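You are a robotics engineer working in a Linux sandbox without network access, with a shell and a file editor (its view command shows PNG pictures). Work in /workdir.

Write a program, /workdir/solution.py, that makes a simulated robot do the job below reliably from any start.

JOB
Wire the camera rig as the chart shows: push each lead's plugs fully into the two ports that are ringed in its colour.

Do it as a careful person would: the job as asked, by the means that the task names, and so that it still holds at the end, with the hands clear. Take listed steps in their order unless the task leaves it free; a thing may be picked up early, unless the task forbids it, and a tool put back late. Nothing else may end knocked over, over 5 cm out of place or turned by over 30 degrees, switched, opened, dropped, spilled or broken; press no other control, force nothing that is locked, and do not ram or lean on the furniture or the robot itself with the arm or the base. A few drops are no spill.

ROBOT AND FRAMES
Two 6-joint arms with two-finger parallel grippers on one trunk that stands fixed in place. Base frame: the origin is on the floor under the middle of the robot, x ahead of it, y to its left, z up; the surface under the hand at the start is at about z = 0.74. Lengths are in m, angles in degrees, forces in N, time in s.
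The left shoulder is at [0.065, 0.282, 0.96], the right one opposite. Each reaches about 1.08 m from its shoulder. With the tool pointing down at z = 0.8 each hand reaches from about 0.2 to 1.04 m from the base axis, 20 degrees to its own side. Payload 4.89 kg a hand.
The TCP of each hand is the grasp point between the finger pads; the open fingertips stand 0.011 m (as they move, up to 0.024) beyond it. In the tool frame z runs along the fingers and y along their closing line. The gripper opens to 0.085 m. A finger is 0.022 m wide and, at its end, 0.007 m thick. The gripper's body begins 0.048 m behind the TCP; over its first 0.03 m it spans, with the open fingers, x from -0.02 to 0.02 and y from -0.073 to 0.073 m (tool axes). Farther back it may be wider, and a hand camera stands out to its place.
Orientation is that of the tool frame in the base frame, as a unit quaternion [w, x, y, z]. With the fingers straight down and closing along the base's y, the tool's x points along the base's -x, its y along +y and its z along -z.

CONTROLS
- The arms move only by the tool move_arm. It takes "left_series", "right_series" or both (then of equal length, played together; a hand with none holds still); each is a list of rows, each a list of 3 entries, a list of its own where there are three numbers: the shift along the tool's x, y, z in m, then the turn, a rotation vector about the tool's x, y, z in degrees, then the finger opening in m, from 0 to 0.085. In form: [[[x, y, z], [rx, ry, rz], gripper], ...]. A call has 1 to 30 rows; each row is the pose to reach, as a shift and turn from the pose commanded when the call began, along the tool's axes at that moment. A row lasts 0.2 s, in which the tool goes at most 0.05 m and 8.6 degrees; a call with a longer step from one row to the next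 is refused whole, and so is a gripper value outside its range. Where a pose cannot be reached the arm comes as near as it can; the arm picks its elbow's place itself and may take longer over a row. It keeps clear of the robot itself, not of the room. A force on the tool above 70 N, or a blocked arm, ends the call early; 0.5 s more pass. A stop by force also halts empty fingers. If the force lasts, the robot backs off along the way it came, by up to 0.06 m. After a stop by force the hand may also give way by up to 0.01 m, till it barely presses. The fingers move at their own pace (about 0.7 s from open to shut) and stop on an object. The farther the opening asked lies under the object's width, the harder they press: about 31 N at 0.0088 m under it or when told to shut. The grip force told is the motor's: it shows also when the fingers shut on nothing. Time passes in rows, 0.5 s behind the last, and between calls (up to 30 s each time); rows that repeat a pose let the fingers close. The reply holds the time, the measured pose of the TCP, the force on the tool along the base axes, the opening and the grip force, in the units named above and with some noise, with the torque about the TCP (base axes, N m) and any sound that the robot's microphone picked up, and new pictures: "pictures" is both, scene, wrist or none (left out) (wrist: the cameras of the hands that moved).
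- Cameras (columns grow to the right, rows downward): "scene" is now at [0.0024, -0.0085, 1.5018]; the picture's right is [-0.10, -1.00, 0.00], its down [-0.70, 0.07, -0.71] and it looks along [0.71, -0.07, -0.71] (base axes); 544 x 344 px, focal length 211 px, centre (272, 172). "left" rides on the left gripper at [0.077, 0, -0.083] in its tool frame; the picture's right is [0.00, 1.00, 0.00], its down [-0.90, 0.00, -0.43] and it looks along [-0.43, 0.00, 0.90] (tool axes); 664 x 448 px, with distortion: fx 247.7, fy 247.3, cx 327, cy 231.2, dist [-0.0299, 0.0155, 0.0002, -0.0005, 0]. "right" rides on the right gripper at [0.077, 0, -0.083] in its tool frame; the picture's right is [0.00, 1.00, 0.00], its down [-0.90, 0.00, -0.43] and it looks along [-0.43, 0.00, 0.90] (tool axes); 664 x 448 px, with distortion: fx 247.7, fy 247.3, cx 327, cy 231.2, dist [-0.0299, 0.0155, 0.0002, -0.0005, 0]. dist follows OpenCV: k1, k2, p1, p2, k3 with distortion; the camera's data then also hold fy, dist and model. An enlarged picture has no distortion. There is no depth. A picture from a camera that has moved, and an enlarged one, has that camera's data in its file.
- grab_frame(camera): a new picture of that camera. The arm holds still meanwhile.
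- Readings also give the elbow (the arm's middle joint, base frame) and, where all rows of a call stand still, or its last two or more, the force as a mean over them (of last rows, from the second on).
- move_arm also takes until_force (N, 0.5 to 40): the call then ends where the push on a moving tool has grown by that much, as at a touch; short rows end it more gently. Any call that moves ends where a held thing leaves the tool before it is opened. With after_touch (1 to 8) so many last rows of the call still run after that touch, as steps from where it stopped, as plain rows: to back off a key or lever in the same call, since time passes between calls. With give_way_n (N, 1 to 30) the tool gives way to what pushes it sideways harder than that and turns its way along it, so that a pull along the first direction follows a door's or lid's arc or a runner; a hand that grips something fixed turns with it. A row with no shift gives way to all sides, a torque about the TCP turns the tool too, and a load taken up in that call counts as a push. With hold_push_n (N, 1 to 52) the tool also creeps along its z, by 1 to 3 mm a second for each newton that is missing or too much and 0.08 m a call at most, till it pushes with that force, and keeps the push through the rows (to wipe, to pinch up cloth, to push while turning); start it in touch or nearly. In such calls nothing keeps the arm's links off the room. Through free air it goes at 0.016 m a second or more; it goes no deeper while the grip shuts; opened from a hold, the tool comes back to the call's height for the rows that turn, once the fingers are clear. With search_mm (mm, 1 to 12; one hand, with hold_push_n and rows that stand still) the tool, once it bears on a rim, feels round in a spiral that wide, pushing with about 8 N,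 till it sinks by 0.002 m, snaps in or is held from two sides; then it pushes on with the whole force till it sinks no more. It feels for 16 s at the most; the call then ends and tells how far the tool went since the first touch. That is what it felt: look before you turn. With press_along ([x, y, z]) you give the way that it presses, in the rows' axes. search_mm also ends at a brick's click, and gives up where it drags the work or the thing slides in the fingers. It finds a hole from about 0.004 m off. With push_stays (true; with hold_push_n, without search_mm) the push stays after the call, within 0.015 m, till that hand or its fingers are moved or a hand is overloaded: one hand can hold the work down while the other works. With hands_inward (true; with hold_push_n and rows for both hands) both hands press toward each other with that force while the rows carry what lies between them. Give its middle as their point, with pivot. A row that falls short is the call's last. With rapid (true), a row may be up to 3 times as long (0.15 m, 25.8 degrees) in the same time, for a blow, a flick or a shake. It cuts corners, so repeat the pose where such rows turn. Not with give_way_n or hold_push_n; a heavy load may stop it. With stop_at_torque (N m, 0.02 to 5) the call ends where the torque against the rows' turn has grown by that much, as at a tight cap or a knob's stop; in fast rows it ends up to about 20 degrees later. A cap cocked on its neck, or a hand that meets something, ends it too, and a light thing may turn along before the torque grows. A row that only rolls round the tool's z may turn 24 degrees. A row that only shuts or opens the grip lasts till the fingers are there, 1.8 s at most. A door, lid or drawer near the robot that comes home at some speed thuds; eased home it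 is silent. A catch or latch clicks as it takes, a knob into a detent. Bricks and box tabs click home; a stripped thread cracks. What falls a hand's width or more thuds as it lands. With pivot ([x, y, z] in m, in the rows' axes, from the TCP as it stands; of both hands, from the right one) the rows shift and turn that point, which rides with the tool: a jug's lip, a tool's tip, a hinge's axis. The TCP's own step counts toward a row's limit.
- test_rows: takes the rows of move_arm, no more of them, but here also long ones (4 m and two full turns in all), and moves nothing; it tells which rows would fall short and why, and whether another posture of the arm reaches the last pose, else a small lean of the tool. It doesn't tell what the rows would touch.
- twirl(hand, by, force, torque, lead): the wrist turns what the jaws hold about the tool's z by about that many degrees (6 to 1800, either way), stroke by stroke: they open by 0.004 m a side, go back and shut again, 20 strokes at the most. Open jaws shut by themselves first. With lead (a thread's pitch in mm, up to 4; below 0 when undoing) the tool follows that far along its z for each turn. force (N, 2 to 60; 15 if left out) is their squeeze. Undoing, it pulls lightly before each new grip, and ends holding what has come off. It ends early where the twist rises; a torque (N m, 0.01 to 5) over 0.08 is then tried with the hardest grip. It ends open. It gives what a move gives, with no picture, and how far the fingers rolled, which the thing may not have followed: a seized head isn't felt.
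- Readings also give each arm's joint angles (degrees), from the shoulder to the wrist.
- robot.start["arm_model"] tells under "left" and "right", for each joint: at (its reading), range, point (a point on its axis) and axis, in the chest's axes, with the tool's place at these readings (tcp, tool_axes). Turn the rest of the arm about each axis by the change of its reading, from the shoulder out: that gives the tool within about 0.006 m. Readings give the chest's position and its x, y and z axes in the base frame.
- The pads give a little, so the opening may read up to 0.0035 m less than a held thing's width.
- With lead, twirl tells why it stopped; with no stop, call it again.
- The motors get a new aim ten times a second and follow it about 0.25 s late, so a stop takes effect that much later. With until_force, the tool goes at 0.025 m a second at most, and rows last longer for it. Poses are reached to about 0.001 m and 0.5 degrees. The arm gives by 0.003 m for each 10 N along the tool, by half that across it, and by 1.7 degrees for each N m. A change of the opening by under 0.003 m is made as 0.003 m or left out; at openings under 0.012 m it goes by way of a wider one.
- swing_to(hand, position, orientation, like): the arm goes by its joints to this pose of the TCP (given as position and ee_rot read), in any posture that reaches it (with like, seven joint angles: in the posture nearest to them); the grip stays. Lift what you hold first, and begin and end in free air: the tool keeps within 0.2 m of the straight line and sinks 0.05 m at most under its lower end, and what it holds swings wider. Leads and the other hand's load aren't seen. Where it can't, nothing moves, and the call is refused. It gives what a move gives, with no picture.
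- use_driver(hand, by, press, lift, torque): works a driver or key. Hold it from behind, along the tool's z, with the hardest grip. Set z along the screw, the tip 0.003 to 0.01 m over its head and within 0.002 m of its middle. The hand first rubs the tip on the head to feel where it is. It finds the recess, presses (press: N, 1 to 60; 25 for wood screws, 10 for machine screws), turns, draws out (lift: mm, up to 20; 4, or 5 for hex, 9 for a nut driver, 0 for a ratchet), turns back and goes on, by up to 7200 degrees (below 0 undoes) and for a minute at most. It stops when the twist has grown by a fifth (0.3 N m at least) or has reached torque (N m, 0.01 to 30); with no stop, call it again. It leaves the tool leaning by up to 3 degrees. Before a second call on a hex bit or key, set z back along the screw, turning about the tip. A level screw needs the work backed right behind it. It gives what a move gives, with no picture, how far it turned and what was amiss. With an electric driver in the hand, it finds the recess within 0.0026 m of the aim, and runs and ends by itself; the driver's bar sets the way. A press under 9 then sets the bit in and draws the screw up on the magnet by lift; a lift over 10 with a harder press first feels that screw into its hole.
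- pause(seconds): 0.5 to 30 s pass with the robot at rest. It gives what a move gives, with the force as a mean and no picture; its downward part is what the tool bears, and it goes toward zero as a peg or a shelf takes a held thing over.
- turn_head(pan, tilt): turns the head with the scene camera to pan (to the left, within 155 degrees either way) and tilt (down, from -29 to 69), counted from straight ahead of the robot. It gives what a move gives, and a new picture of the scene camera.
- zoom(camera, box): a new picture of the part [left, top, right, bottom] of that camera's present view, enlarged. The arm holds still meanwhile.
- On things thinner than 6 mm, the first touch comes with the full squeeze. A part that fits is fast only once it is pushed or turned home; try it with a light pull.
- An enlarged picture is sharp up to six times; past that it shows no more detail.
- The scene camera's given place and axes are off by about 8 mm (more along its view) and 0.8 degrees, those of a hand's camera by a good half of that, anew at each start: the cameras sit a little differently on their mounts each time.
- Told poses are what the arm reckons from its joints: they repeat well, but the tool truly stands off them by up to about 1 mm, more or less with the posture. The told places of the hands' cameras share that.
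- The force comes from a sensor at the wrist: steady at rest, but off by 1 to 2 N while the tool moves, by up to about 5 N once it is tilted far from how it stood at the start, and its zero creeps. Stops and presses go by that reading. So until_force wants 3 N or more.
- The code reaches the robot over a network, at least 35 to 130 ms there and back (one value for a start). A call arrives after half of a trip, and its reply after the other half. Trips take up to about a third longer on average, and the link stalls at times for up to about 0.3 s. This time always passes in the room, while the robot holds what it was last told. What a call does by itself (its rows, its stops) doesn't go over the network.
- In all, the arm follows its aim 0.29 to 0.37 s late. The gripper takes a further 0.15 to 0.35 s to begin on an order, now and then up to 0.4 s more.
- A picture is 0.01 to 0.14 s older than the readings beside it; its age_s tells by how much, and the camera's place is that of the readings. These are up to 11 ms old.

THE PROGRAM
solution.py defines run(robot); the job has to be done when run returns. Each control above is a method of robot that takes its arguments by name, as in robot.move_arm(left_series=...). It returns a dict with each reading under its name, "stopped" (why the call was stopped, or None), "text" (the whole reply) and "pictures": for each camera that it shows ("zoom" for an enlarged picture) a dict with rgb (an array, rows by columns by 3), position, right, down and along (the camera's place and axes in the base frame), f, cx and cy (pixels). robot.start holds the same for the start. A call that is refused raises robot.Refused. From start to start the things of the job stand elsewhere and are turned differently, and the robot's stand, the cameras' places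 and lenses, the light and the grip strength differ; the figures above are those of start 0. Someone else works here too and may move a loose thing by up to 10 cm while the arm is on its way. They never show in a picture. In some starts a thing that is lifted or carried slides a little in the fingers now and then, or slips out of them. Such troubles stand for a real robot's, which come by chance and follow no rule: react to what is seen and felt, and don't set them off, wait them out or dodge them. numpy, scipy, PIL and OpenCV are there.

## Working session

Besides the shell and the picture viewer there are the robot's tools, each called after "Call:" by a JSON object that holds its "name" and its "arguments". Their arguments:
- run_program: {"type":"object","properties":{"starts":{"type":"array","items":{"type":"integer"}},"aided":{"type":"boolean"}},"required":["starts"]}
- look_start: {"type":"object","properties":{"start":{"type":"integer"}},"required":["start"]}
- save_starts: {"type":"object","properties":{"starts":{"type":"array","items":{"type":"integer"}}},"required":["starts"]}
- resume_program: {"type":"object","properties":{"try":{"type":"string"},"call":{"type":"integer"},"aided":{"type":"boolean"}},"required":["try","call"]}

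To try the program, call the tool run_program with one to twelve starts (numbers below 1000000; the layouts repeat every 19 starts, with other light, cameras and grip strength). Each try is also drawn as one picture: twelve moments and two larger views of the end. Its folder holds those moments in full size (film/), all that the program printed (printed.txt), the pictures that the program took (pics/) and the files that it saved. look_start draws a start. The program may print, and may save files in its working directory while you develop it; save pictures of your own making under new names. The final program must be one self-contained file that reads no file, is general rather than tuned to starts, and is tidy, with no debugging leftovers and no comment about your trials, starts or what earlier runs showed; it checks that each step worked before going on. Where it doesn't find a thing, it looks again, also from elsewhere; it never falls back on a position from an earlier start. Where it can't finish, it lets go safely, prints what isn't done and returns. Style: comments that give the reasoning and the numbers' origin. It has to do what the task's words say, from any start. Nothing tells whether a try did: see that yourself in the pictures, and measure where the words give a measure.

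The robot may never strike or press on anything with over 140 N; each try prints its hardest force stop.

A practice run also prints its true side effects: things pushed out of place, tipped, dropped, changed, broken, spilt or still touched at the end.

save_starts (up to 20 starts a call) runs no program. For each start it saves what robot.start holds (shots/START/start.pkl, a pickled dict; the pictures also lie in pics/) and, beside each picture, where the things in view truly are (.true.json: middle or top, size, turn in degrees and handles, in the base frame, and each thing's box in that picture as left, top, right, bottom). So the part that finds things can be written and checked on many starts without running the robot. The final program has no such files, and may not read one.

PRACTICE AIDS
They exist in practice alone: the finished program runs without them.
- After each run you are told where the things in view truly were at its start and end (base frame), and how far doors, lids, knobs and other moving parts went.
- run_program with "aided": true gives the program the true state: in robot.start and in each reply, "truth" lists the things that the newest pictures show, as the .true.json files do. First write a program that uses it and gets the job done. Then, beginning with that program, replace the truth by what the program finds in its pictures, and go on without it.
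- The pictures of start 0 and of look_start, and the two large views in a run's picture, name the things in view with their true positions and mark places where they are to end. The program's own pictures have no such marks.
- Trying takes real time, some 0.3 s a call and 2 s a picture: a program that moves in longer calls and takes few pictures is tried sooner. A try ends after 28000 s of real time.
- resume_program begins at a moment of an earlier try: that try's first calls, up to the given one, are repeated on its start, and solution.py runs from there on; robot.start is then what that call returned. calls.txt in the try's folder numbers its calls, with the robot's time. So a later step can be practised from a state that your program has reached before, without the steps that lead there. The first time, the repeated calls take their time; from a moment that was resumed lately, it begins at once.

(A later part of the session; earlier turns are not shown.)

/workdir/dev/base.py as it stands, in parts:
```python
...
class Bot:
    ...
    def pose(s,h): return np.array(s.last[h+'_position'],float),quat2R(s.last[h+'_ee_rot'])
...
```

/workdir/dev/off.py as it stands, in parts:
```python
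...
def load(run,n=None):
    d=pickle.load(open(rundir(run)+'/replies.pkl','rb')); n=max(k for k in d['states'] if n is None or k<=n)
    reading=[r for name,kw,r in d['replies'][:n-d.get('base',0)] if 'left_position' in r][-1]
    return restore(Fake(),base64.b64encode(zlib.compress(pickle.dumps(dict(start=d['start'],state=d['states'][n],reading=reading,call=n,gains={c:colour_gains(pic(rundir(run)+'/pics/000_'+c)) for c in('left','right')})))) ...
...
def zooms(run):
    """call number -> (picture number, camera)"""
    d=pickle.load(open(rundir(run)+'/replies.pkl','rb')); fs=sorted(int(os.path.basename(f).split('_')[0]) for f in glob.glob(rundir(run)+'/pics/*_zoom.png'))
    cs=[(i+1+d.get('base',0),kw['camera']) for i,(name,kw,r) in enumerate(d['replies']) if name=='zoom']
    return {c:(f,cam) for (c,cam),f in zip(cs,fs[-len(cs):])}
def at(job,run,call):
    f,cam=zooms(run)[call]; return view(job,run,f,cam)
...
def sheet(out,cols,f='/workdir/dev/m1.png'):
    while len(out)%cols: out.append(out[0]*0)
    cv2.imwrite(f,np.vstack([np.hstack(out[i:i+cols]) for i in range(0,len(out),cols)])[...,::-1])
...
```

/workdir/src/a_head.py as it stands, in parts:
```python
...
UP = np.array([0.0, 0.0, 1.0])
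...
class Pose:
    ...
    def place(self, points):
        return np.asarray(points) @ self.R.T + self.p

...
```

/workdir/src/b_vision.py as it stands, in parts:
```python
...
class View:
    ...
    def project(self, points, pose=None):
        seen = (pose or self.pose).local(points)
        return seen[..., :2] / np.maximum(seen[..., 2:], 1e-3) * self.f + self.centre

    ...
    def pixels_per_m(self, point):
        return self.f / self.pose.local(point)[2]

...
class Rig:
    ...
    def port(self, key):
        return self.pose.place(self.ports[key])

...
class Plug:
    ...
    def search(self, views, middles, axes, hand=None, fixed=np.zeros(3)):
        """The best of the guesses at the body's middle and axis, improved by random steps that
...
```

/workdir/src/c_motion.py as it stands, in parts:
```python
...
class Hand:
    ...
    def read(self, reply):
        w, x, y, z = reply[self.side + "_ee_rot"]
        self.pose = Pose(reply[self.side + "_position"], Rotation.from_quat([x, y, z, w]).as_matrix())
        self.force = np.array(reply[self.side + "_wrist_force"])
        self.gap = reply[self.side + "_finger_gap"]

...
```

Call:
{"name": "run_program", "arguments": {"starts": [27,1048,1018,1028,1035,1026,1039,1003,25,1021,1061,1077]}}

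```text
start 27: the program ran to its end; ended at 589 s after 412 calls; force stops 0; side effects: none; picture: runs/019_start27/film.png
truly, at the start (base frame, m): blue lead middle [0.792, 0.47, 0.746]; blue plug middle [0.674, 0.485, 0.75], turned -87.0 degrees; blue plug middle [0.676, 0.445, 0.75], turned -87.0 degrees; yellow lead middle [0.796, 0.389, 0.746]; yellow plug middle [0.675, 0.403, 0.75], turned -87.0 degrees; yellow plug middle [0.677, 0.363, 0.75], turned -87.0 degrees; purple lead middle [0.8, 0.307, 0.746]; purple plug middle [0.681, 0.321, 0.75], turned -87.0 degrees; purple plug middle [0.683, 0.281, 0.75], turned -87.0 degrees; red lead middle [0.812, -0.184, 0.746]; red plug middle [0.694, -0.171, 0.75], turned -87.0 degrees; red plug middle [0.696, -0.211, 0.75], turned -87.0 degrees; orange lead middle [0.817, -0.266, 0.746]; orange plug middle [0.696, -0.253, 0.75], turned -87.0 degrees; orange plug middle [0.699, -0.293, 0.75], turned -87.0 degrees; green lead middle [0.822, -0.348, 0.746]
truly, at the end (base frame, m): blue lead middle [0.853, 0.185, 0.861]; blue plug middle [0.786, 0.173, 0.795], turned 90.0 degrees; blue plug middle [0.9, 0.199, 0.807], turned -88.0 degrees; yellow lead middle [0.845, 0.163, 0.855]; yellow plug middle [0.786, 0.085, 0.792], turned -159.0 degrees; yellow plug middle [0.9, 0.155, 0.804], turned -90.0 degrees; purple lead middle [0.858, 0.111, 0.852]; purple plug middle [0.787, -0.003, 0.794], turned -163.0 degrees; purple plug middle [0.9, 0.095, 0.812], turned -89.0 degrees; red lead middle [0.883, -0.056, 0.809]; red plug middle [0.901, 0.031, 0.8], turned -90.0 degrees; red plug middle [0.787, -0.047, 0.794], turned -57.0 degrees; orange lead middle [0.861, -0.05, 0.826]; orange plug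 middle [0.901, -0.029, 0.804], turned -92.0 degrees; orange plug middle [0.787, 0.041, 0.792], turned -18.0 degrees; green lead middle [0.857, 0.014, 0.811]
ALL HOME

start 1048: the program ran to its end; ended at 556 s after 379 calls; force stops 0; side effects: none; picture: runs/019_start1048/film.png
truly, at the start (base frame, m): blue lead middle [0.808, 0.427, 0.746]; blue plug middle [0.691, 0.449, 0.75], turned -91.0 degrees; blue plug middle [0.691, 0.409, 0.75], turned -91.0 degrees; yellow lead middle [0.807, 0.345, 0.746]; yellow plug middle [0.688, 0.367, 0.75], turned -91.0 degrees; yellow plug middle [0.687, 0.327, 0.75], turned -91.0 degrees; purple lead middle [0.806, 0.263, 0.746]; purple plug middle [0.689, 0.285, 0.75], turned -91.0 degrees; purple plug middle [0.688, 0.245, 0.75], turned -91.0 degrees; red lead middle [0.802, -0.252, 0.746]; red plug middle [0.686, -0.224, 0.75], turned -94.0 degrees; red plug middle [0.684, -0.264, 0.75], turned -94.0 degrees; orange lead middle [0.797, -0.333, 0.746]; orange plug middle [0.679, -0.306, 0.75], turned -94.0 degrees; orange plug middle [0.676, -0.346, 0.75], turned -94.0 degrees; green lead middle [0.791, -0.416, 0.746]
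truly, at the end (base frame, m): blue lead middle [0.824, 0.124, 0.858]; blue plug middle [0.754, 0.111, 0.795], turned 90.0 degrees; blue plug middle [0.868, 0.138, 0.807], turned -88.0 degrees; yellow lead middle [0.817, 0.102, 0.85]; yellow plug middle [0.755, 0.023, 0.792], turned -163.0 degrees; yellow plug middle [0.869, 0.094, 0.804], turned -97.0 degrees; purple lead middle [0.829, 0.05, 0.849]; purple plug middle [0.756, -0.064, 0.794], turned -157.0 degrees; purple plug middle [0.869, 0.034, 0.812], turned -87.0 degrees; red lead middle [0.857, -0.117, 0.854]; red plug middle [0.869, -0.03, 0.8], turned -91.0 degrees; red plug middle [0.755, -0.109, 0.794], turned -19.0 degrees; orange lead middle [0.817, -0.109, 0.813]; orange plug middle [0.87, -0.09, 0.804], turned -89.0 degrees; orange plug middle [0.755, -0.021, 0.792], turned -16.0 degrees; green lead middle [0.826, -0.048, 0.812]
ALL HOME

start 1018: the program ran to its end; ended at 565 s after 409 calls; force stops 0; side effects: none; picture: runs/019_start1018/film.png
truly, at the start (base frame, m): blue lead middle [0.749, 0.365, 0.746]; blue plug middle [0.632, 0.383, 0.75], turned -89.0 degrees; blue plug middle [0.632, 0.343, 0.75], turned -89.0 degrees; yellow lead middle [0.751, 0.284, 0.746]; yellow plug middle [0.631, 0.301, 0.75], turned -89.0 degrees; yellow plug middle [0.632, 0.261, 0.75], turned -89.0 degrees; purple lead middle [0.753, 0.202, 0.746]; purple plug middle [0.635, 0.219, 0.75], turned -89.0 degrees; purple plug middle [0.636, 0.179, 0.75], turned -89.0 degrees; red lead middle [0.778, -0.299, 0.746]; red plug middle [0.66, -0.28, 0.75], turned -90.0 degrees; red plug middle [0.661, -0.32, 0.75], turned -90.0 degrees; orange lead middle [0.778, -0.381, 0.746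]; orange plug middle [0.658, -0.362, 0.75], turned -90.0 degrees; orange plug middle [0.659, -0.402, 0.75], turned -90.0 degrees; green lead middle [0.778, -0.464, 0.746]
truly, at the end (base frame, m): blue lead middle [0.738, 0.049, 0.904]; blue plug middle [0.68, 0.052, 0.795], turned -83.0 degrees; blue plug middle [0.79, 0.09, 0.807], turned -83.0 degrees; yellow lead middle [0.728, 0.049, 0.885]; yellow plug middle [0.69, -0.036, 0.794], turned -94.0 degrees; yellow plug middle [0.796, 0.046, 0.804], turned -80.0 degrees; purple lead middle [0.74, -0.006, 0.865]; purple plug middle [0.7, -0.123, 0.794], turned -161.0 degrees; purple plug middle [0.802, -0.013, 0.812], turned -82.0 degrees; red lead middle [0.808, -0.164, 0.852]; red plug middle [0.809, -0.077, 0.8], turned -85.0 degrees; red plug middle [0.705, -0.167, 0.794], turned -11.0 degrees; orange lead middle [0.748, -0.145, 0.841]; orange plug middle [0.816, -0.136, 0.804], turned -86.0 degrees; orange plug middle [0.695, -0.079, 0.792], turned -24.0 degrees; green lead middle [0.76, -0.109, 0.803]
the hub's green plug: the fingers met something over the plug
ALL HOME

start 1028: the program ran to its end; ended at 602 s after 419 calls; force stops 0; side effects: none; picture: runs/019_start1028/film.png
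truly, at the start (base frame, m): blue lead middle [0.81, 0.463, 0.746]; blue plug middle [0.692, 0.475, 0.75], turned -86.0 degrees; blue plug middle [0.694, 0.435, 0.75], turned -86.0 degrees; yellow lead middle [0.816, 0.381, 0.746]; yellow plug middle [0.695, 0.393, 0.75], turned -86.0 degrees; yellow plug middle [0.698, 0.353, 0.75], turned -86.0 degrees; purple lead middle [0.822, 0.3, 0.746]; purple plug middle [0.703, 0.311, 0.75], turned -86.0 degrees; purple plug middle [0.706, 0.271, 0.75], turned -86.0 degrees; red lead middle [0.823, -0.2, 0.746]; red plug middle [0.705, -0.18, 0.75], turned -90.0 degrees; red plug middle [0.705, -0.22, 0.75], turned -90.0 degrees; orange lead middle [0.823, -0.282, 0.746]; orange plug middle [0.703, -0.262, 0.75], turned -90.0 degrees; orange plug middle [0.703, -0.302, 0.75], turned -90.0 degrees; green lead middle [0.822, -0.364, 0.746]
truly, at the end (base frame, m): blue lead middle [0.803, 0.205, 0.898]; blue plug middle [0.747, 0.157, 0.795], turned -92.0 degrees; blue plug middle [0.861, 0.179, 0.807], turned -91.0 degrees; yellow lead middle [0.803, 0.082, 0.898]; yellow plug middle [0.744, 0.069, 0.792], turned -158.0 degrees; yellow plug middle [0.86, 0.135, 0.804], turned -90.0 degrees; purple lead middle [0.798, 0.049, 0.905]; purple plug middle [0.742, -0.019, 0.794], turned -158.0 degrees; purple plug middle [0.858, 0.075, 0.812], turned -88.0 degrees; red lead middle [0.843, -0.075, 0.855]; red plug middle [0.856, 0.011, 0.8], turned -87.0 degrees; red plug middle [0.74, -0.063, 0.794], turned -34.0 degrees; orange lead middle [0.783, -0.045, 0.846]; orange plug middle [0.855, -0.049, 0.804], turned -92.0 degrees; orange plug middle [0.743, 0.025, 0.792], turned -31.0 degrees; green lead middle [0.787,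 0.002, 0.878]
the hub's red plug: the plug and its ring could not be made out
ALL HOME

start 1035: the program ran to its end; ended at 654 s after 447 calls; force stops 0; side effects: none; picture: runs/019_start1035/film.png
truly, at the start (base frame, m): blue lead middle [0.812, 0.432, 0.746]; blue plug middle [0.694, 0.446, 0.75], turned -87.0 degrees; blue plug middle [0.696, 0.406, 0.75], turned -87.0 degrees; yellow lead middle [0.817, 0.351, 0.746]; yellow plug middle [0.696, 0.364, 0.75], turned -87.0 degrees; yellow plug middle [0.698, 0.324, 0.75], turned -87.0 degrees; purple lead middle [0.821, 0.269, 0.746]; purple plug middle [0.702, 0.282, 0.75], turned -87.0 degrees; purple plug middle [0.705, 0.242, 0.75], turned -87.0 degrees; red lead middle [0.812, -0.257, 0.746]; red plug middle [0.694, -0.236, 0.75], turned -90.0 degrees; red plug middle [0.694, -0.276, 0.75], turned -91.0 degrees; orange lead middle [0.811, -0.339, 0.746]; orange plug middle [0.692, -0.318, 0.75], turned -90.0 degrees; orange plug middle [0.691, -0.358, 0.75], turned -91.0 degrees; green lead middle [0.81, -0.421, 0.746]
truly, at the end (base frame, m): blue lead middle [0.872, 0.155, 0.831]; blue plug middle [0.792, 0.11, 0.795], turned 88.0 degrees; blue plug middle [0.905, 0.131, 0.807], turned -92.0 degrees; yellow lead middle [0.851, 0.113, 0.847]; yellow plug middle [0.788, 0.023, 0.792], turned -169.0 degrees; yellow plug middle [0.905, 0.088, 0.804], turned -92.0 degrees; purple lead middle [0.855, 0.055, 0.841]; purple plug middle [0.785, -0.064, 0.794], turned -117.0 degrees; purple plug middle [0.903, 0.029, 0.813], turned -92.0 degrees; red lead middle [0.885, -0.122, 0.852]; red plug middle [0.9, -0.036, 0.8], turned -93.0 degrees; red plug middle [0.783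, -0.109, 0.794], turned -21.0 degrees; orange lead middle [0.845, -0.115, 0.815]; orange plug middle [0.898, -0.096, 0.804], turned -94.0 degrees; orange plug middle [0.787, -0.022, 0.792], turned -33.0 degrees; green lead middle [0.856, -0.051, 0.811]
ALL HOME

start 1026: the program ran to its end; ended at 532 s after 367 calls; force stops 0; side effects: none; picture: runs/019_start1026/film.png
truly, at the start (base frame, m): blue lead middle [0.781, 0.366, 0.746]; blue plug middle [0.665, 0.392, 0.75], turned -93.0 degrees; blue plug middle [0.663, 0.352, 0.75], turned -93.0 degrees; yellow lead middle [0.777, 0.284, 0.746]; yellow plug middle [0.658, 0.311, 0.75], turned -93.0 degrees; yellow plug middle [0.656, 0.271, 0.75], turned -93.0 degrees; purple lead middle [0.772, 0.202, 0.746]; purple plug middle [0.656, 0.229, 0.75], turned -93.0 degrees; purple plug middle [0.654, 0.189, 0.75], turned -93.0 degrees; red lead middle [0.755, -0.292, 0.746]; red plug middle [0.637, -0.277, 0.75], turned -88.0 degrees; red plug middle [0.639, -0.317, 0.75], turned -88.0 degrees; orange lead middle [0.759, -0.374, 0.746]; orange plug middle [0.638, -0.359, 0.75], turned -88.0 degrees; orange plug middle [0.64, -0.399, 0.75], turned -88.0 degrees; green lead middle [0.762, -0.456, 0.746]
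truly, at the end (base frame, m): blue lead middle [0.829, 0.094, 0.868]; blue plug middle [0.754, 0.069, 0.795], turned 89.0 degrees; blue plug middle [0.869, 0.092, 0.807], turned -91.0 degrees; yellow lead middle [0.811, 0.058, 0.87]; yellow plug middle [0.752, -0.019, 0.792], turned -162.0 degrees; yellow plug middle [0.868, 0.048, 0.804], turned -91.0 degrees; purple lead middle [0.823, 0.007, 0.856]; purple plug middle [0.75, -0.106, 0.794], turned -163.0 degrees; purple plug middle [0.867, -0.011, 0.812], turned -91.0 degrees; red lead middle [0.85, -0.162, 0.856]; red plug middle [0.865, -0.076, 0.8], turned -91.0 degrees; red plug middle [0.749, -0.151, 0.794], turned -23.0 degrees; orange lead middle [0.805, -0.155, 0.821]; orange plug middle [0.863, -0.136, 0.804], turned -92.0 degrees; orange plug middle [0.751, -0.063, 0.792], turned -10.0 degrees; green lead middle [0.821, -0.094, 0.813]
ALL HOME

start 1039: the program ran to its end; ended at 565 s after 393 calls; force stops 0; side effects: none; picture: runs/019_start1039/film.png
truly, at the start (base frame, m): blue lead middle [0.713, 0.371, 0.746]; blue plug middle [0.597, 0.394, 0.75], turned -91.0 degrees; blue plug middle [0.596, 0.354, 0.75], turned -91.0 degrees; yellow lead middle [0.712, 0.29, 0.746]; yellow plug middle [0.592, 0.312, 0.75], turned -91.0 degrees; yellow plug middle [0.592, 0.272, 0.75], turned -91.0 degrees; purple lead middle [0.71, 0.208, 0.746]; purple plug middle [0.593, 0.23, 0.75], turned -91.0 degrees; purple plug middle [0.592, 0.19, 0.75], turned -91.0 degrees; red lead middle [0.71, -0.295, 0.746]; red plug middle [0.593, -0.273, 0.75], turned -91.0 degrees; red plug middle [0.592, -0.314, 0.75], turned -91.0 degrees; orange lead middle [0.708, -0.377, 0.746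]; orange plug middle [0.589, -0.355, 0.75], turned -91.0 degrees; orange plug middle [0.588, -0.395, 0.75], turned -91.0 degrees; green lead middle [0.707, -0.46, 0.746]
truly, at the end (base frame, m): blue lead middle [0.704, 0.108, 0.898]; blue plug middle [0.647, 0.058, 0.795], turned -91.0 degrees; blue plug middle [0.762, 0.081, 0.807], turned -91.0 degrees; yellow lead middle [0.692, -0.01, 0.898]; yellow plug middle [0.645, -0.03, 0.792], turned -166.0 degrees; yellow plug middle [0.761, 0.037, 0.804], turned -92.0 degrees; purple lead middle [0.693, -0.046, 0.902]; purple plug middle [0.642, -0.118, 0.794], turned -162.0 degrees; purple plug middle [0.759, -0.023, 0.812], turned -89.0 degrees; red lead middle [0.744, -0.172, 0.854]; red plug middle [0.758, -0.087, 0.8], turned -89.0 degrees; red plug middle [0.642, -0.162, 0.794], turned -20.0 degrees; orange lead middle [0.688, -0.142, 0.845]; orange plug middle [0.756, -0.146, 0.804], turned -92.0 degrees; orange plug middle [0.644, -0.074, 0.792], turned -24.0 degrees; green lead middle [0.687, -0.095, 0.88]
ALL HOME

start 1003: the program ran to its end; ended at 552 s after 389 calls; force stops 0; side effects: none; picture: runs/019_start1003/film.png
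truly, at the start (base frame, m): blue lead middle [0.749, 0.478, 0.746]; blue plug middle [0.632, 0.496, 0.75], turned -89.0 degrees; blue plug middle [0.632, 0.457, 0.75], turned -89.0 degrees; yellow lead middle [0.751, 0.396, 0.746]; yellow plug middle [0.63, 0.414, 0.75], turned -89.0 degrees; yellow plug middle [0.631, 0.374, 0.75], turned -89.0 degrees; purple lead middle [0.752, 0.314, 0.746]; purple plug middle [0.634, 0.332, 0.75], turned -89.0 degrees; purple plug middle [0.634, 0.292, 0.75], turned -89.0 degrees; red lead middle [0.767, -0.185, 0.746]; red plug middle [0.648, -0.172, 0.75], turned -86.0 degrees; red plug middle [0.65, -0.212, 0.75], turned -87.0 degrees; orange lead middle [0.772, -0.266, 0.746]; orange plug middle [0.651, -0.254, 0.75], turned -86.0 degrees; orange plug middle [0.653, -0.294, 0.75], turned -87.0 degrees; green lead middle [0.776, -0.349, 0.746]
truly, at the end (base frame, m): blue lead middle [0.739, 0.225, 0.896]; blue plug middle [0.681, 0.17, 0.795], turned -90.0 degrees; blue plug middle [0.795, 0.195, 0.807], turned -89.0 degrees; yellow lead middle [0.729, 0.103, 0.897]; yellow plug middle [0.681, 0.082, 0.792], turned -166.0 degrees; yellow plug middle [0.795, 0.151, 0.804], turned -91.0 degrees; purple lead middle [0.732, 0.065, 0.901]; purple plug middle [0.68, -0.006, 0.794], turned -163.0 degrees; purple plug middle [0.795, 0.091, 0.812], turned -90.0 degrees; red lead middle [0.782, -0.058, 0.861]; red plug middle [0.794, 0.027, 0.8], turned -91.0 degrees; red plug middle [0.68, -0.05, 0.794], turned -17.0 degrees; orange lead middle [0.736, -0.055, 0.829]; orange plug middle [0.794, -0.033, 0.804], turned -92.0 degrees; orange plug middle [0.68, 0.038, 0.792], turned -15.0 degrees; green lead middle [0.722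, -0.009, 0.819]
ALL HOME

start 25: the program ran to its end; ended at 513 s after 386 calls; force stops 0; side effects: none; picture: runs/019_start25/film.png
truly, at the start (base frame, m): blue lead middle [0.677, 0.501, 0.746]; blue plug middle [0.56, 0.523, 0.75], turned -91.0 degrees; blue plug middle [0.559, 0.483, 0.75], turned -91.0 degrees; yellow lead middle [0.676, 0.42, 0.746]; yellow plug middle [0.556, 0.441, 0.75], turned -91.0 degrees; yellow plug middle [0.556, 0.401, 0.75], turned -91.0 degrees; purple lead middle [0.675, 0.338, 0.746]; purple plug middle [0.558, 0.359, 0.75], turned -91.0 degrees; purple plug middle [0.557, 0.319, 0.75], turned -91.0 degrees; red lead middle [0.652, -0.145, 0.746]; red plug middle [0.534, -0.124, 0.75], turned -91.0 degrees; red plug middle [0.534, -0.164, 0.75], turned -91.0 degrees; orange lead middle [0.651, -0.227, 0.746]; orange plug middle [0.531, -0.206, 0.75], turned -91.0 degrees; orange plug middle [0.53, -0.246, 0.75], turned -91.0 degrees; green lead middle [0.649, -0.31, 0.746]
truly, at the end (base frame, m): blue lead middle [0.663, 0.209, 0.852]; blue plug middle [0.6, 0.21, 0.795], turned 89.0 degrees; blue plug middle [0.714, 0.234, 0.807], turned -90.0 degrees; yellow lead middle [0.662, 0.197, 0.847]; yellow plug middle [0.599, 0.122, 0.792], turned -161.0 degrees; yellow plug middle [0.714, 0.191, 0.804], turned -88.0 degrees; purple lead middle [0.675, 0.148, 0.846]; purple plug middle [0.598, 0.035, 0.795], turned -162.0 degrees; purple plug middle [0.713, 0.131, 0.813], turned -91.0 degrees; red lead middle [0.699, -0.02, 0.855]; red plug middle [0.712, 0.066, 0.8], turned -91.0 degrees; red plug middle [0.597, -0.01, 0.794], turned -16.0 degrees; orange lead middle [0.657, -0.012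, 0.812]; orange plug middle [0.711, 0.007, 0.804], turned -93.0 degrees; orange plug middle [0.598, 0.078, 0.792], turned -27.0 degrees; green lead middle [0.668, 0.049, 0.812]
ALL HOME

start 1021: the program ran to its end; ended at 545 s after 388 calls; force stops 0; side effects: none; picture: runs/019_start1021/film.png
truly, at the start (base frame, m): blue lead middle [0.704, 0.409, 0.746]; blue plug middle [0.586, 0.423, 0.75], turned -87.0 degrees; blue plug middle [0.588, 0.384, 0.75], turned -87.0 degrees; yellow lead middle [0.709, 0.328, 0.746]; yellow plug middle [0.588, 0.341, 0.75], turned -87.0 degrees; yellow plug middle [0.59, 0.301, 0.75], turned -87.0 degrees; purple lead middle [0.713, 0.246, 0.746]; purple plug middle [0.594, 0.26, 0.75], turned -87.0 degrees; purple plug middle [0.597, 0.22, 0.75], turned -87.0 degrees; red lead middle [0.717, -0.243, 0.746]; red plug middle [0.599, -0.223, 0.75], turned -90.0 degrees; red plug middle [0.599, -0.263, 0.75], turned -90.0 degrees; orange lead middle [0.717, -0.325, 0.746]; orange plug middle [0.597, -0.305, 0.75], turned -90.0 degrees; orange plug middle [0.597, -0.345, 0.75], turned -90.0 degrees; green lead middle [0.717, -0.407, 0.746]
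truly, at the end (base frame, m): blue lead middle [0.697, 0.133, 0.836]; blue plug middle [0.633, 0.105, 0.795], turned -94.0 degrees; blue plug middle [0.748, 0.124, 0.807], turned -93.0 degrees; yellow lead middle [0.704, 0.097, 0.852]; yellow plug middle [0.629, 0.017, 0.792], turned -158.0 degrees; yellow plug middle [0.746, 0.081, 0.804], turned -92.0 degrees; purple lead middle [0.704, 0.042, 0.846]; purple plug middle [0.624, -0.07, 0.794], turned -163.0 degrees; purple plug middle [0.743, 0.021, 0.812], turned -89.0 degrees; red lead middle [0.726, -0.128, 0.857]; red plug middle [0.74, -0.043, 0.8], turned -90.0 degrees; red plug middle [0.622, -0.115, 0.794], turned -22.0 degrees; orange lead middle [0.684, -0.12, 0.814]; orange plug middle [0.736, -0.103, 0.804], turned -92.0 degrees; orange plug middle [0.626, -0.027, 0.792], turned -26.0 degrees; green lead middle [0.673, -0.073, 0.81]
ALL HOME

start 1061: the program ran to its end; ended at 583 s after 416 calls; force stops 0; side effects: none; picture: runs/019_start1061/film.png
truly, at the start (base frame, m): blue lead middle [0.701, 0.429, 0.746]; blue plug middle [0.583, 0.442, 0.75], turned -87.0 degrees; blue plug middle [0.585, 0.402, 0.75], turned -87.0 degrees; yellow lead middle [0.706, 0.347, 0.746]; yellow plug middle [0.585, 0.36, 0.75], turned -87.0 degrees; yellow plug middle [0.587, 0.32, 0.75], turned -87.0 degrees; purple lead middle [0.71, 0.265, 0.746]; purple plug middle [0.592, 0.278, 0.75], turned -87.0 degrees; purple plug middle [0.594, 0.239, 0.75], turned -87.0 degrees; red lead middle [0.707, -0.249, 0.746]; red plug middle [0.589, -0.232, 0.75], turned -89.0 degrees; red plug middle [0.59, -0.272, 0.75], turned -89.0 degrees; orange lead middle [0.709, -0.331, 0.746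]; orange plug middle [0.588, -0.314, 0.75], turned -89.0 degrees; orange plug middle [0.589, -0.354, 0.75], turned -89.0 degrees; green lead middle [0.71, -0.413, 0.746]
truly, at the end (base frame, m): blue lead middle [0.715, 0.089, 0.902]; blue plug middle [0.65, 0.1, 0.795], turned -88.0 degrees; blue plug middle [0.762, 0.133, 0.807], turned -86.0 degrees; yellow lead middle [0.698, 0.076, 0.883]; yellow plug middle [0.655, 0.012, 0.792], turned -153.0 degrees; yellow plug middle [0.764, 0.089, 0.804], turned -84.0 degrees; purple lead middle [0.707, 0.034, 0.874]; purple plug middle [0.66, -0.075, 0.794], turned -155.0 degrees; purple plug middle [0.768, 0.029, 0.812], turned -85.0 degrees; red lead middle [0.765, -0.122, 0.853]; red plug middle [0.772, -0.035, 0.8], turned -86.0 degrees; red plug middle [0.663, -0.119, 0.794], turned -16.0 degrees; orange lead middle [0.707, -0.098, 0.842]; orange plug middle [0.775, -0.095, 0.804], turned -89.0 degrees; orange plug middle [0.657, -0.031, 0.792], turned -22.0 degrees; green lead middle [0.729, -0.054, 0.814]
ALL HOME

start 1077: the program ran to its end; ended at 558 s after 379 calls; force stops 0; side effects: none; picture: runs/019_start1077/film.png
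truly, at the start (base frame, m): blue lead middle [0.713, 0.371, 0.746]; blue plug middle [0.596, 0.394, 0.75], turned -91.0 degrees; blue plug middle [0.596, 0.354, 0.75], turned -91.0 degrees; yellow lead middle [0.712, 0.29, 0.746]; yellow plug middle [0.592, 0.312, 0.75], turned -91.0 degrees; yellow plug middle [0.591, 0.272, 0.75], turned -91.0 degrees; purple lead middle [0.71, 0.208, 0.746]; purple plug middle [0.593, 0.23, 0.75], turned -91.0 degrees; purple plug middle [0.592, 0.19, 0.75], turned -91.0 degrees; red lead middle [0.71, -0.295, 0.746]; red plug middle [0.593, -0.273, 0.75], turned -91.0 degrees; red plug middle [0.592, -0.313, 0.75], turned -91.0 degrees; orange lead middle [0.709, -0.377, 0.746]; orange plug middle [0.589, -0.355, 0.75], turned -91.0 degrees; orange plug middle [0.588, -0.395, 0.75], turned -91.0 degrees; green lead middle [0.707, -0.459, 0.746]
truly, at the end (base frame, m): blue lead middle [0.711, 0.056, 0.852]; blue plug middle [0.647, 0.059, 0.795], turned 88.0 degrees; blue plug middle [0.762, 0.082, 0.807], turned -90.0 degrees; yellow lead middle [0.702, 0.037, 0.843]; yellow plug middle [0.645, -0.03, 0.792], turned -165.0 degrees; yellow plug middle [0.761, 0.038, 0.804], turned -91.0 degrees; purple lead middle [0.721, -0.005, 0.848]; purple plug middle [0.643, -0.116, 0.795], turned -151.0 degrees; purple plug middle [0.759, -0.022, 0.812], turned -89.0 degrees; red lead middle [0.743, -0.171, 0.857]; red plug middle [0.758, -0.086, 0.8], turned -90.0 degrees; red plug middle [0.642, -0.161, 0.794], turned -20.0 degrees; orange lead middle [0.705, -0.167, 0.821]; orange plug middle [0.756, -0.146, 0.804], turned -91.0 degrees; orange plug middle [0.644, -0.074, 0.792], turned -27.0 degrees; green lead middle [0.68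, -0.106, 0.861]
ALL HOME
```

```bash
cd /workdir; for s in 1018 25 1035 1077; do echo == $s; grep standing runs/019_start$s/log.txt | awk '{printf "%s%s %s (%s); ", $4,$5,$7,$9}'; echo; done; grep -n -B32 "DONE ('yellow', 'hub')" runs/019_start1018/log.txt | cut -c1-190
```

```text
== 1018
('yellow','hub') 2.4 (2.21); ('red','device') 0.5 (1.60); ('green','hub') 2.4 (2.08); ('blue','device') 1.1 (1.99); ('purple','device') -0.2 (1.84); ('orange','device') 0.4 (1.62); ('red','hub') -0.2 (1.83); ('yellow','device') 0.2 (2.33); ('blue','hub') 1.1 (2.04); ('purple','hub') 0.4 (2.15); ('green','device') 0.7 (1.58); ('orange','hub') 0.5 (2.32); 
== 25
('blue','hub') 0.9 (2.11); ('purple','hub') 0.8 (1.85); ('red','hub') 0.7 (1.43); ('blue','device') 1.0 (1.34); ('orange','device') 0.6 (1.86); ('green','hub') 1.3 (1.85); ('orange','hub') 0.9 (1.73); ('green','device') 1.6 (1.51); ('yellow','device') 0.3 (1.46); ('purple','device') 0.3 (1.23); ('red','device') 0.1 (1.19); ('yellow','hub') 1.0 (1.86); 
== 1035
('blue','hub') 0.8 (2.44); ('blue','device') 1.2 (1.49); ('purple','hub') 0.4 (2.19); ('purple','device') 0.3 (1.74); ('green','device') 0.6 (1.65); ('red','hub') -0.1 (1.96); ('red','device') 0.0 (1.40); ('orange','hub') 0.4 (2.12); ('orange','device') 0.1 (2.00); ('yellow','hub') 0.2 (2.30); ('yellow','device') 0.4 (1.61); ('green','hub') 1.0 (2.52); 
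== 1077
('yellow','hub') 0.6 (2.37); ('orange','hub') 0.3 (2.30); ('red','hub') -0.0 (2.07); ('purple','device') 0.1 (1.64); ('blue','device') 0.8 (1.56); ('yellow','device') 0.2 (1.06); ('green','hub') 0.7 (2.17); ('red','device') 0.3 (1.58); ('orange','device') 0.2 (1.56); ('green','device') 0.8 (1.59); ('blue','hub') 0.8 (2.24); ('purple','hub') 0.6 (2.29); 
162- 365.6 #269 DONE ('blue', 'hub')
163- 370.3 #273 lying yellow left mid [0.7016 0.2502 0.751 ] rig [ 43. 306.] tail -36 pitch -0 roll 0 share 1.00
164- 370.3 #273 any grasp (0, 14, np.float64(0.0)) least depth 0.00
165- 372.5 #275 lying2 yellow mid [0.702  0.2502 0.7505] rig [ 43. 306.] tail -36 pitch -0 roll 0 share 1.00
166- 372.5 #275 any grasp (0, 14, np.float64(0.0)) least depth 0.00
167- 372.5 #275 spot mid [ 0.5976 -0.109   0.7497] rig [-100.  -40.] tail 25 pitch -0 roll 0 15
168- 376.0 #277    call left 5 stopped in row 5 (left hand): the force on the tool changed by as much [] F [ 0.3 -0.3  0.8] gap 0.0191
169- 376.0 #277 descent short -1.6 miss [ 0.7 -0.4 -1.6] z 4.7 [ 0.3 -0.3  0.8]
170- 389.9 #283 put down short 1.2
171- 395.5 #288 lying yellow left mid [ 0.6701 -0.0153  0.7825] rig [-18.  45.] tail -39 pitch -44 roll 3 share 0.10
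172- 395.5 #289 lying yellow left mid [0.7152 0.0299 0.7204] rig [32. 85.] tail 3 pitch 29 roll 6 share 0.11
173- 395.5 #290 lying yellow left mid [0.7799 0.0511 0.7384] rig [98. 99.] tail 165 pitch -3 roll 0 share 0.39
174- 398.2 #293 lying yellow left mid [ 0.6019 -0.1009  0.7472] rig [-95. -32.] tail 50 pitch -9 roll 0 share 1.00
175- 398.2 #293 ready grasp tilt 50 back 20.0 spare 5.1 depth 0.00
176- 401.0 #295 lying2 yellow mid [ 0.6011 -0.1004  0.7475] rig [-96. -32.] tail 50 pitch -10 roll 0 share 1.00
177- 401.0 #295 ready grasp tilt 50 back 20.0 spare 5.1 depth 0.00
178- 404.2 #297    call left 5 stopped in row 5 (left hand): the force on the tool changed by as much [] F [-1.3 -0.9  0.2] gap 0.0196
179- 405.5 #298 descent short -2.4 miss [ 0.4 -0.1 -2.4] z 2.1 [-1.4 -1.   2.4]
180- 409.0 #302 register [7] 7 rig mm/deg [-0.12  0.21  0.03] nudges [-0.   0.9 -0.7 -0.5  0.9  1.2]
181- 415.3 #306 register [8, 5] 13 rig mm/deg [-0.05 -0.27 -0.04] nudges [-0.6  0.4  0.6 -0.2  0.5  0.8  0.8  0.4  0.3 -0.   0.4  0.5]
182- 415.3 #306 sight ('yellow', 'hub') share 0.94 moved in hand [-0.2 -0.1 -0.5] [ 0.  -0.9  0. ] y -0.1 spare 4.4
183- 418.4 #308   push left 15.8 off [0.55 0.23] F [0. 0. 0.] turn 0.36 
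184- 419.6 #309   push left 12.1 off [-0.37  0.29] F [ 0.8 -0.1  1. ] turn 0.17 
185- 420.9 #310   push left 9.5 off [0.18 0.09] F [0.3 1.2 4.3] turn 0.28 
186- 422.1 #311   push left 5.9 off [0.12 0.11] F [0.4 0.2 4.1] turn 0.23 
187- 423.4 #312   push left 4.7 off [0.06 0.02] F [-0.6  1.1  9.3] turn 0.20 
188- 424.6 #313   push left 3.9 off [0.23 0.02] F [-1.4  2.  14.3] turn 0.48 
189- 425.9 #314   push left 2.0 off [-0.06  0.1 ] F [ 0.9  0.5 17.3] turn 0.91 
190- 427.1 #315   push left 1.3 off [ 0.06 -0.32] F [ 0.2  0.5 22.9] turn 0.22 
191- 428.4 #316   push left -0.2 off [-0.53 -0.44] F [-4.1 -0.5 28.7] turn 0.32 
192- 429.6 #317    call left 3  ['heard: snap'] F [-1.3 -0.7 28. ] gap 0.0117
193- 429.6 #317   push left -4.2 off [-1.32 -0.12] F [-1.9 -0.2 27.5] turn 0.37 snap
194: 433.8 #320 DONE ('yellow', 'hub')
```

```bash
cd /workdir; grep -B14 "DONE ('purple', 'hub')" runs/019_start1077/log.txt | cut -c1-190; grep -B14 "DONE ('purple', 'hub')" runs/019_start1039/log.txt | cut -c1-190; ls runs/019_start1018/film; tail -5 runs/019_start1018/calls.txt | cut -c1-300
```

```text
 465.4 #318 lying purple left mid [0.6586 0.1838 0.7514] rig [  8. 235.] tail -36 pitch -9 roll 0 share 0.96
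 465.4 #318 ready grasp tilt 50 back 20.0 spare 5.1 depth 0.00
 468.2 #320 lying2 purple mid [0.6591 0.1835 0.751 ] rig [  9. 235.] tail -36 pitch -8 roll 0 share 0.97
 468.2 #320 ready grasp tilt 50 back 20.0 spare 5.1 depth 0.03
 471.7 #322 descent short -2.2 miss [-0.3 -0.3 -2.2] z 4.9 [-0.2  0.2  3.5]
 475.6 #326 register [9] 9 rig mm/deg [0.56 0.46 0.04] nudges [-0.  -0.3  0.2  0.1  0.4  0.6]
 485.3 #331 register [5, 6] 11 rig mm/deg [-0.41 -0.17 -0.01] nudges [ 0.8  0.8  0.3  0.5  0.3  0.4  0.5 -0.4 -0.8  0.1  0.4 -0.1]
 485.3 #331 sight ('purple', 'hub') share 0.88 moved in hand [ 2.3  0.8 -1.3] [-0.  6. -0.] y 0.8 spare 3.0
 488.8 #333   push left 11.4 off [-0.1  -0.73] F [0. 0. 0.] turn 0.48 
 490.1 #334   push left 8.5 off [-0.32 -0.21] F [-0.6 -1.1  4.1] turn 0.58 
 491.5 #335   push left 6.5 off [-0.17 -0.01] F [-0.7 -0.1  7.4] turn 0.32 
 492.9 #336   push left 5.7 off [-0.23 -0.02] F [-1.3  1.2 11.5] turn 0.50 
 494.2 #337    call left 3  ['heard: snap'] F [-0.9 -1.5  9. ] gap 0.012
 494.2 #337   push left 0.6 off [-0.12 -0.07] F [ 0.5 -1.4 11. ] turn 0.46 snap
 498.8 #340 DONE ('purple', 'hub')
 473.1 #331 ready grasp tilt 50 back 20.0 spare 5.1 depth 0.00
 475.7 #333 lying2 purple mid [0.656  0.1875 0.7506] rig [  5. 240.] tail -38 pitch -7 roll 0 share 0.97
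 475.7 #333 ready grasp tilt 50 back 20.0 spare 5.1 depth 0.00
 479.1 #335 descent short -1.7 miss [-0.   0.2 -1.7] z 5.0 [-0.9 -0.1  0.8]
 483.0 #339 register [11] 11 rig mm/deg [0.4  0.49 0.02] nudges [ 0.   0.2 -0.2 -1.1  0.2  0.3]
 492.8 #344 register [5, 6] 11 rig mm/deg [-0.02 -0.12  0.01] nudges [ 0.1  0.4  0.5 -0.3 -0.3  0.4  0.6  0.4 -0.3 -0.7  0.8 -0.1]
 492.8 #344 sight ('purple', 'hub') share 0.97 moved in hand [0.6 0.2 0. ] [-0.   1.7  0. ] y 0.2 spare 4.7
 496.1 #346   push left 11.1 off [ 0.01 -0.27] F [0. 0. 0.] turn 0.38 
 497.5 #347   push left 8.8 off [0.12 0.26] F [0.  2.3 2. ] turn 0.48 
 498.8 #348   push left 6.5 off [0.31 0.96] F [0.8 1.7 6.5] turn 0.37 
 500.2 #349   push left 4.6 off [0.12 0.23] F [-0.2  3.  10.1] turn 0.35 
 501.5 #350   push left 3.6 off [0.01 0.55] F [ 1.9  1.8 14.6] turn 0.34 
 502.9 #351    call left 3  ['heard: snap'] F [-1.4  6.1 13.9] gap 0.0121
 502.9 #351   push left -0.3 off [0.25 0.18] F [-1.   3.1 14.6] turn 0.28 snap
 507.2 #354 DONE ('purple', 'hub')
00_0s.png
01_25s.png
02_49s.png
03_80s.png
04_108s.png
05_140s.png
06_178s.png
07_222s.png
08_277s.png
09_370s.png
10_460s.png
11_565s.png
405 557.0 s move_arm
406 557.1 s zoom
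407 559.4 s move_arm
408 559.5 s zoom
409 565.0 s move_arm
```

```bash
cd /workdir; grep -B28 "DONE ('green', 'hub')" runs/019_start1018/log.txt | cut -c1-190; cat > /tmp/v1.py <<'E'
exec(open('/workdir/dev/off.py').read())
out=[]
for R in ((19,1018),(19,1077)):
  job=load(R); z=zooms(R); cs=sorted(z)[-4:]
  for c in cs:
    v=at(job,R,c)
    p=v.project(job.rig.pose.place([0,0.04,0.01])); r=int(v.pixels_per_m(job.rig.pose.p)*0.09)
    out.append(cv2.resize(cv2.getRectSubPix((v.rgb*255).astype(np.uint8),(2*r,2*r),tuple(p.astype(float))),(480,480),interpolation=cv2.INTER_CUBIC))
sheet(out,4)
E
python3 /tmp/v1.py
```

```text
 255.9 #189    call right 5 stopped in row 5 (right hand): the force on the tool changed by as muc [] F [-0.3  0.9  1.5] gap 0.0231
 255.9 #189 descent short 0.7 miss [ 0.3 -0.8  0.7] z 4.7 [-0.3  0.9  1.5]
 263.9 #194    call right 6 stopped in row 6 (right hand): the force on the tool changed by as muc [] F [0.3 0.7 1.1] gap 0.0161
 263.9 #194 put down short 2.4
 268.3 #199 lying green right mid [ 0.7169 -0.378   0.7481] rig [ -11. -320.] tail 34 pitch -10 roll 72 share 0.85
 268.3 #199 ready grasp tilt 55 back 18.0 spare 3.4 depth 0.00
 271.0 #201 lying2 green mid [ 0.7156 -0.3778  0.7499] rig [ -12. -320.] tail 32 pitch -2 roll 0 share 0.78
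 271.0 #201 any grasp (0, 14, np.float64(0.0)) least depth 0.00
 271.0 #201 spot mid [ 0.6659 -0.3631  0.7497] rig [ -60. -300.] tail 32 pitch -0 roll 0 15
 275.5 #203    call right 5 stopped in row 4 (right hand): the force on the tool changed by as muc [] F [-0.3  0.4  1.4] gap 0.0235
 276.6 #204    call right 4 stopped in row 3 (right hand): the force on the tool changed by as muc [] F [-0.2  0.4  1.6] gap 0.0235
 276.6 #204 descent short 5.5 miss [-0.1 -1.   5.5] z 10.8 [-0.2  0.4  1.6]
 277.8 #205 SETBACK the hub's green plug the fingers met something over the plug
 279.7 #208 lying green right mid [ 0.7244 -0.3879  0.7523] rig [  -4. -331.] tail 36 pitch 0 roll 88 share 0.99
 279.7 #208 ready grasp tilt 40 back 21.0 spare 5.1 depth 0.00
 282.4 #210 lying2 green mid [ 0.7236 -0.388   0.7503] rig [  -5. -331.] tail 36 pitch 1 roll 89 share 0.96
 282.4 #210 ready grasp tilt 40 back 21.0 spare 5.1 depth 0.00
 285.9 #212    call right 5 stopped in row 5 (right hand): the force on the tool changed by as muc [] F [-0.3  3.3  2. ] gap 0.0191
 285.9 #212 descent short -0.5 miss [ 0.1 -0.1 -0.5] z 4.6 [-0.3  3.3  2. ]
 289.4 #216 register [12] 12 rig mm/deg [0.11 0.   0.02] nudges [ 0.  -0.5  0.4  1.1  0.2  0.3]
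 299.0 #221 register [4, 5] 9 rig mm/deg [ 0.21 -0.06 -0.03] nudges [ 1.1  0.   0.5 -0.1  0.4 -0.3 -0.7  0.9  0.7 -0.7 -0.5  0. ]
 299.0 #221 sight ('green', 'hub') share 0.98 moved in hand [-0.2  1.5 -1.2] [0.1 0.  0. ] y 0.2 spare 3.6
 302.0 #223   push left 11.0 off [0.23 0.25] F [0. 0. 0.] turn 0.33 
 303.3 #224   push left 8.4 off [-0.73  0.38] F [-3.9 -0.2  4.8] turn 0.14 
 304.5 #225   push left 7.6 off [-0.72  0.46] F [-4.1  1.7 10.6] turn 0.61 
 305.8 #226   push left 5.4 off [-1.01  0.56] F [-2.7  2.1 14.6] turn 0.66 
 307.1 #227    call right 3  ['heard: snap'] F [-2.2  3.1 13.1] gap 0.0121
 307.1 #227   push left 0.9 off [-0.83  0.71] F [-2.1  3.2 14.8] turn 0.33 snap
 311.2 #230 DONE ('green', 'hub')
```

View /workdir/dev/m1.png

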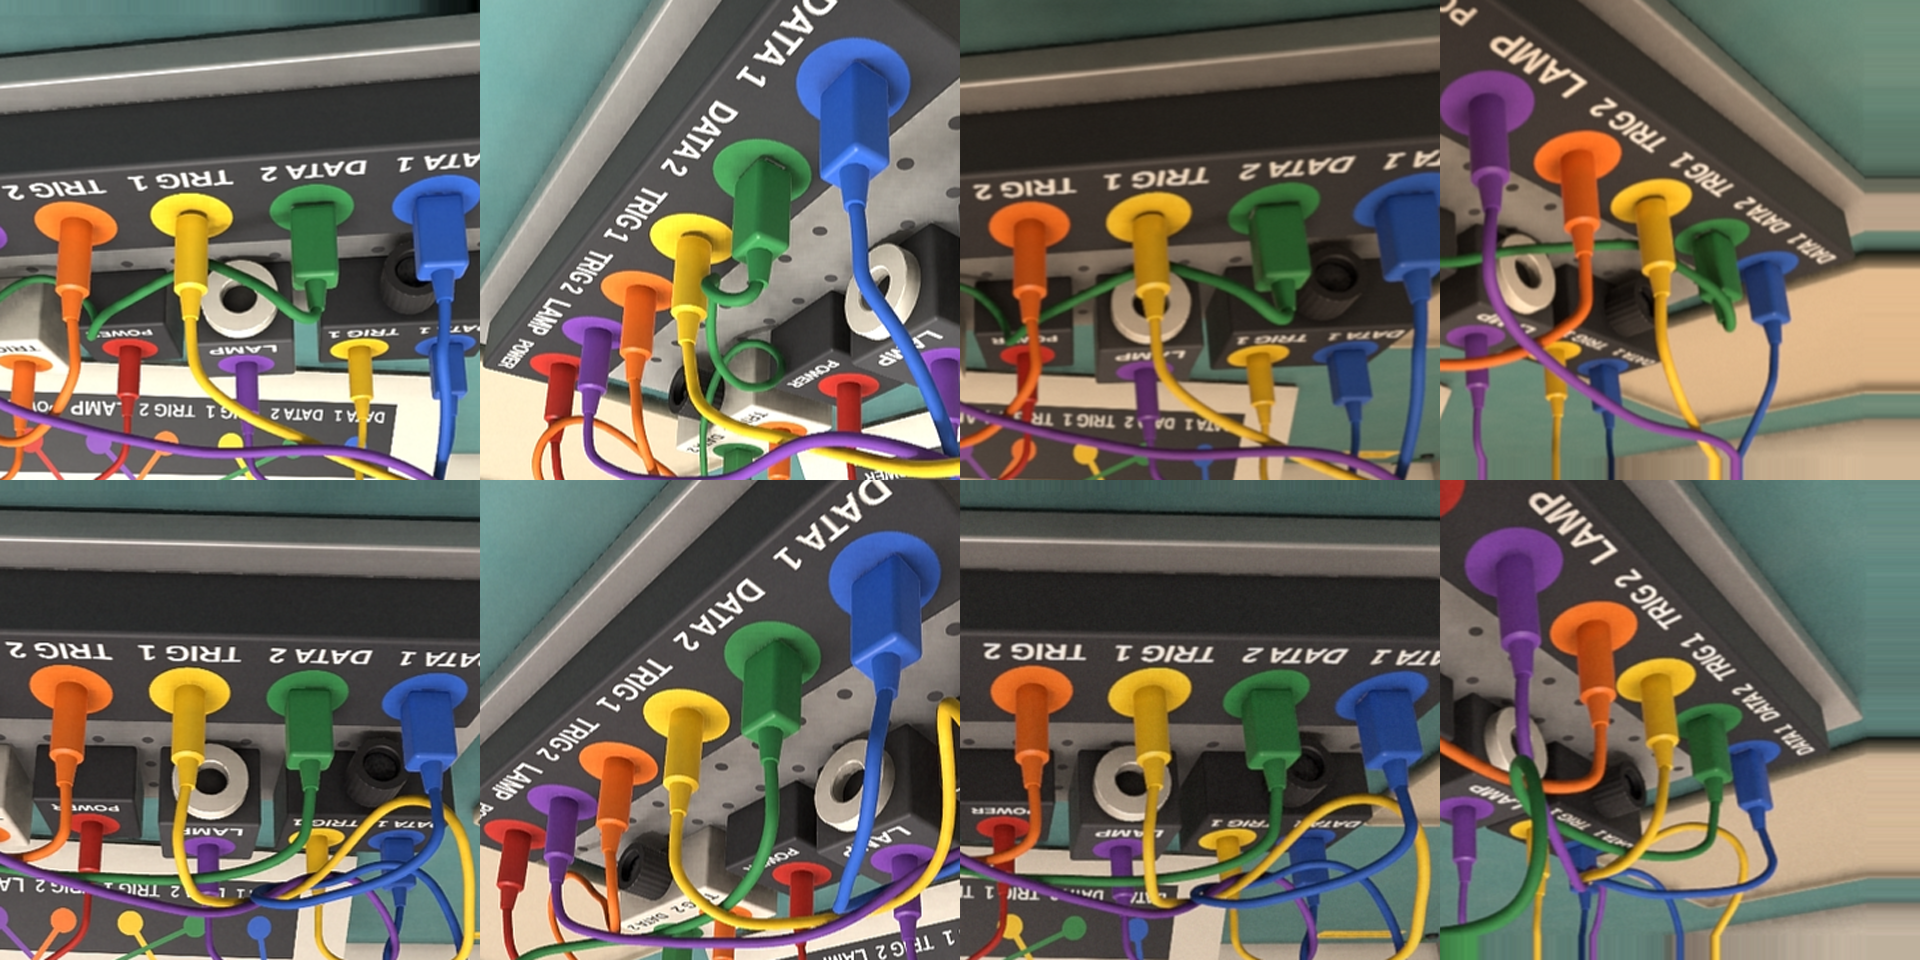

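```bash
cd /workdir; cat > /tmp/v1.py <<'E'
exec(open('/workdir/dev/off.py').read())
out=[]
R=(19,1018)
job=load(R); z=zooms(R); print([c for c in z if c>200])
for c,key in ((220,'green'),(221,'green'),(251,'green'),(273,'green'),(302,'yellow'),(305,'yellow'),(306,'yellow'),(340,'yellow')):
    c=min(z,key=lambda k:abs(k-c))
    v=at(job,R,c); P=job.rig.port((key,'hub'))+UP*0.015
    p=v.project(P); r=int(v.pixels_per_m(P)*0.06)
    im=cv2.resize(cv2.getRectSubPix((v.rgb*255).astype(np.uint8),(2*r,2*r),tuple(p.astype(float))),(420,420),interpolation=cv2.INTER_CUBIC)
    cv2.putText(im,str(c),(5,25),0,0.8,(255,255,255),2); out.append(im)
sheet(out,4)
E
python3 /tmp/v1.py
python3 - <<'E'
import re,glob,numpy as np
T={}
for f in sorted(glob.glob('/workdir/runs/01[39]_*/log.txt')):
    rows=[]; last={}
    for l in open(f):
        m=re.search(r"push left (\S+) off \[.*?\] F \[(.*?)\]",l)
        if m: rows.append((float(m[1]),float(m[2].split()[2]),'snap' in l))
        m=re.search(r"DONE \('(\w+)', '(\w+)'\)",l)
        if m and rows: last[m[1],m[2]]=rows[-3:]; rows=[]
        m=re.search(r"standing \('(\w+)', '(\w+)'\) out (\S+)",l)
        if m and (m[1],m[2]) in last:
            r=last[m[1],m[2]]; T.setdefault({'blue':'usb','green':'usb','red':'barrel','purple':'barrel'}.get(m[1],'jack'),[]).append((r[-1][0],r[-1][1],r[-2][0],r[-2][1],float(m[3])))
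for k,v in T.items():
    v=np.array(v); print(k,len(v),'left,F,left before,F before,out'); print(np.percentile(v,[0,5,50,95,100],axis=0).T.round(1)); print('corr',np.corrcoef(v.T)[4].round(2))
E
```

```text
[201, 207, 208, 210, 216, 220, 221, 233, 234, 236, 247, 248, 250, 256, 259, 260, 272, 273, 275, 287, 288, 289, 290, 292, 293, 295, 302, 305, 306, 323, 324, 326, 332, 335, 336, 349, 350, 352, 358, 362, 363, 376, 377, 379, 385, 388, 389, 401, 403, 406, 408]
barrel 96 left,F,left before,F before,out
[[-1.  -0.8 -0.2  0.8  1.3]
 [ 8.6  9.2 13.4 15.7 17.2]
 [ 2.4  3.5  4.2  5.6  6.1]
 [ 9.8 10.5 13.9 15.5 16.4]
 [-0.4 -0.2  0.3  0.8  1. ]]
corr [0.15 0.06 0.03 0.   1.  ]
usb 96 left,F,left before,F before,out
[[-0.8 -0.5  0.   0.9  1.2]
 [ 7.9  9.1 11.4 15.2 17.3]
 [ 2.3  3.7  4.8  5.6  8.2]
 [ 9.5 10.8 12.8 15.8 22.6]
 [ 0.4  0.6  0.9  1.3  2.4]]
corr [0.14 0.06 0.06 0.   1.  ]
jack 96 left,F,left before,F before,out
[[-4.2 -0.9 -0.2  0.7  1.4]
 [ 8.2  9.1 13.3 16.2 27.5]
 [-0.2  3.3  4.   5.5  6.1]
 [ 9.7 10.7 14.  15.9 28.7]
 [-0.4  0.   0.4  1.   2.4]]
corr [-0.29  0.27 -0.17  0.34  1.  ]
```

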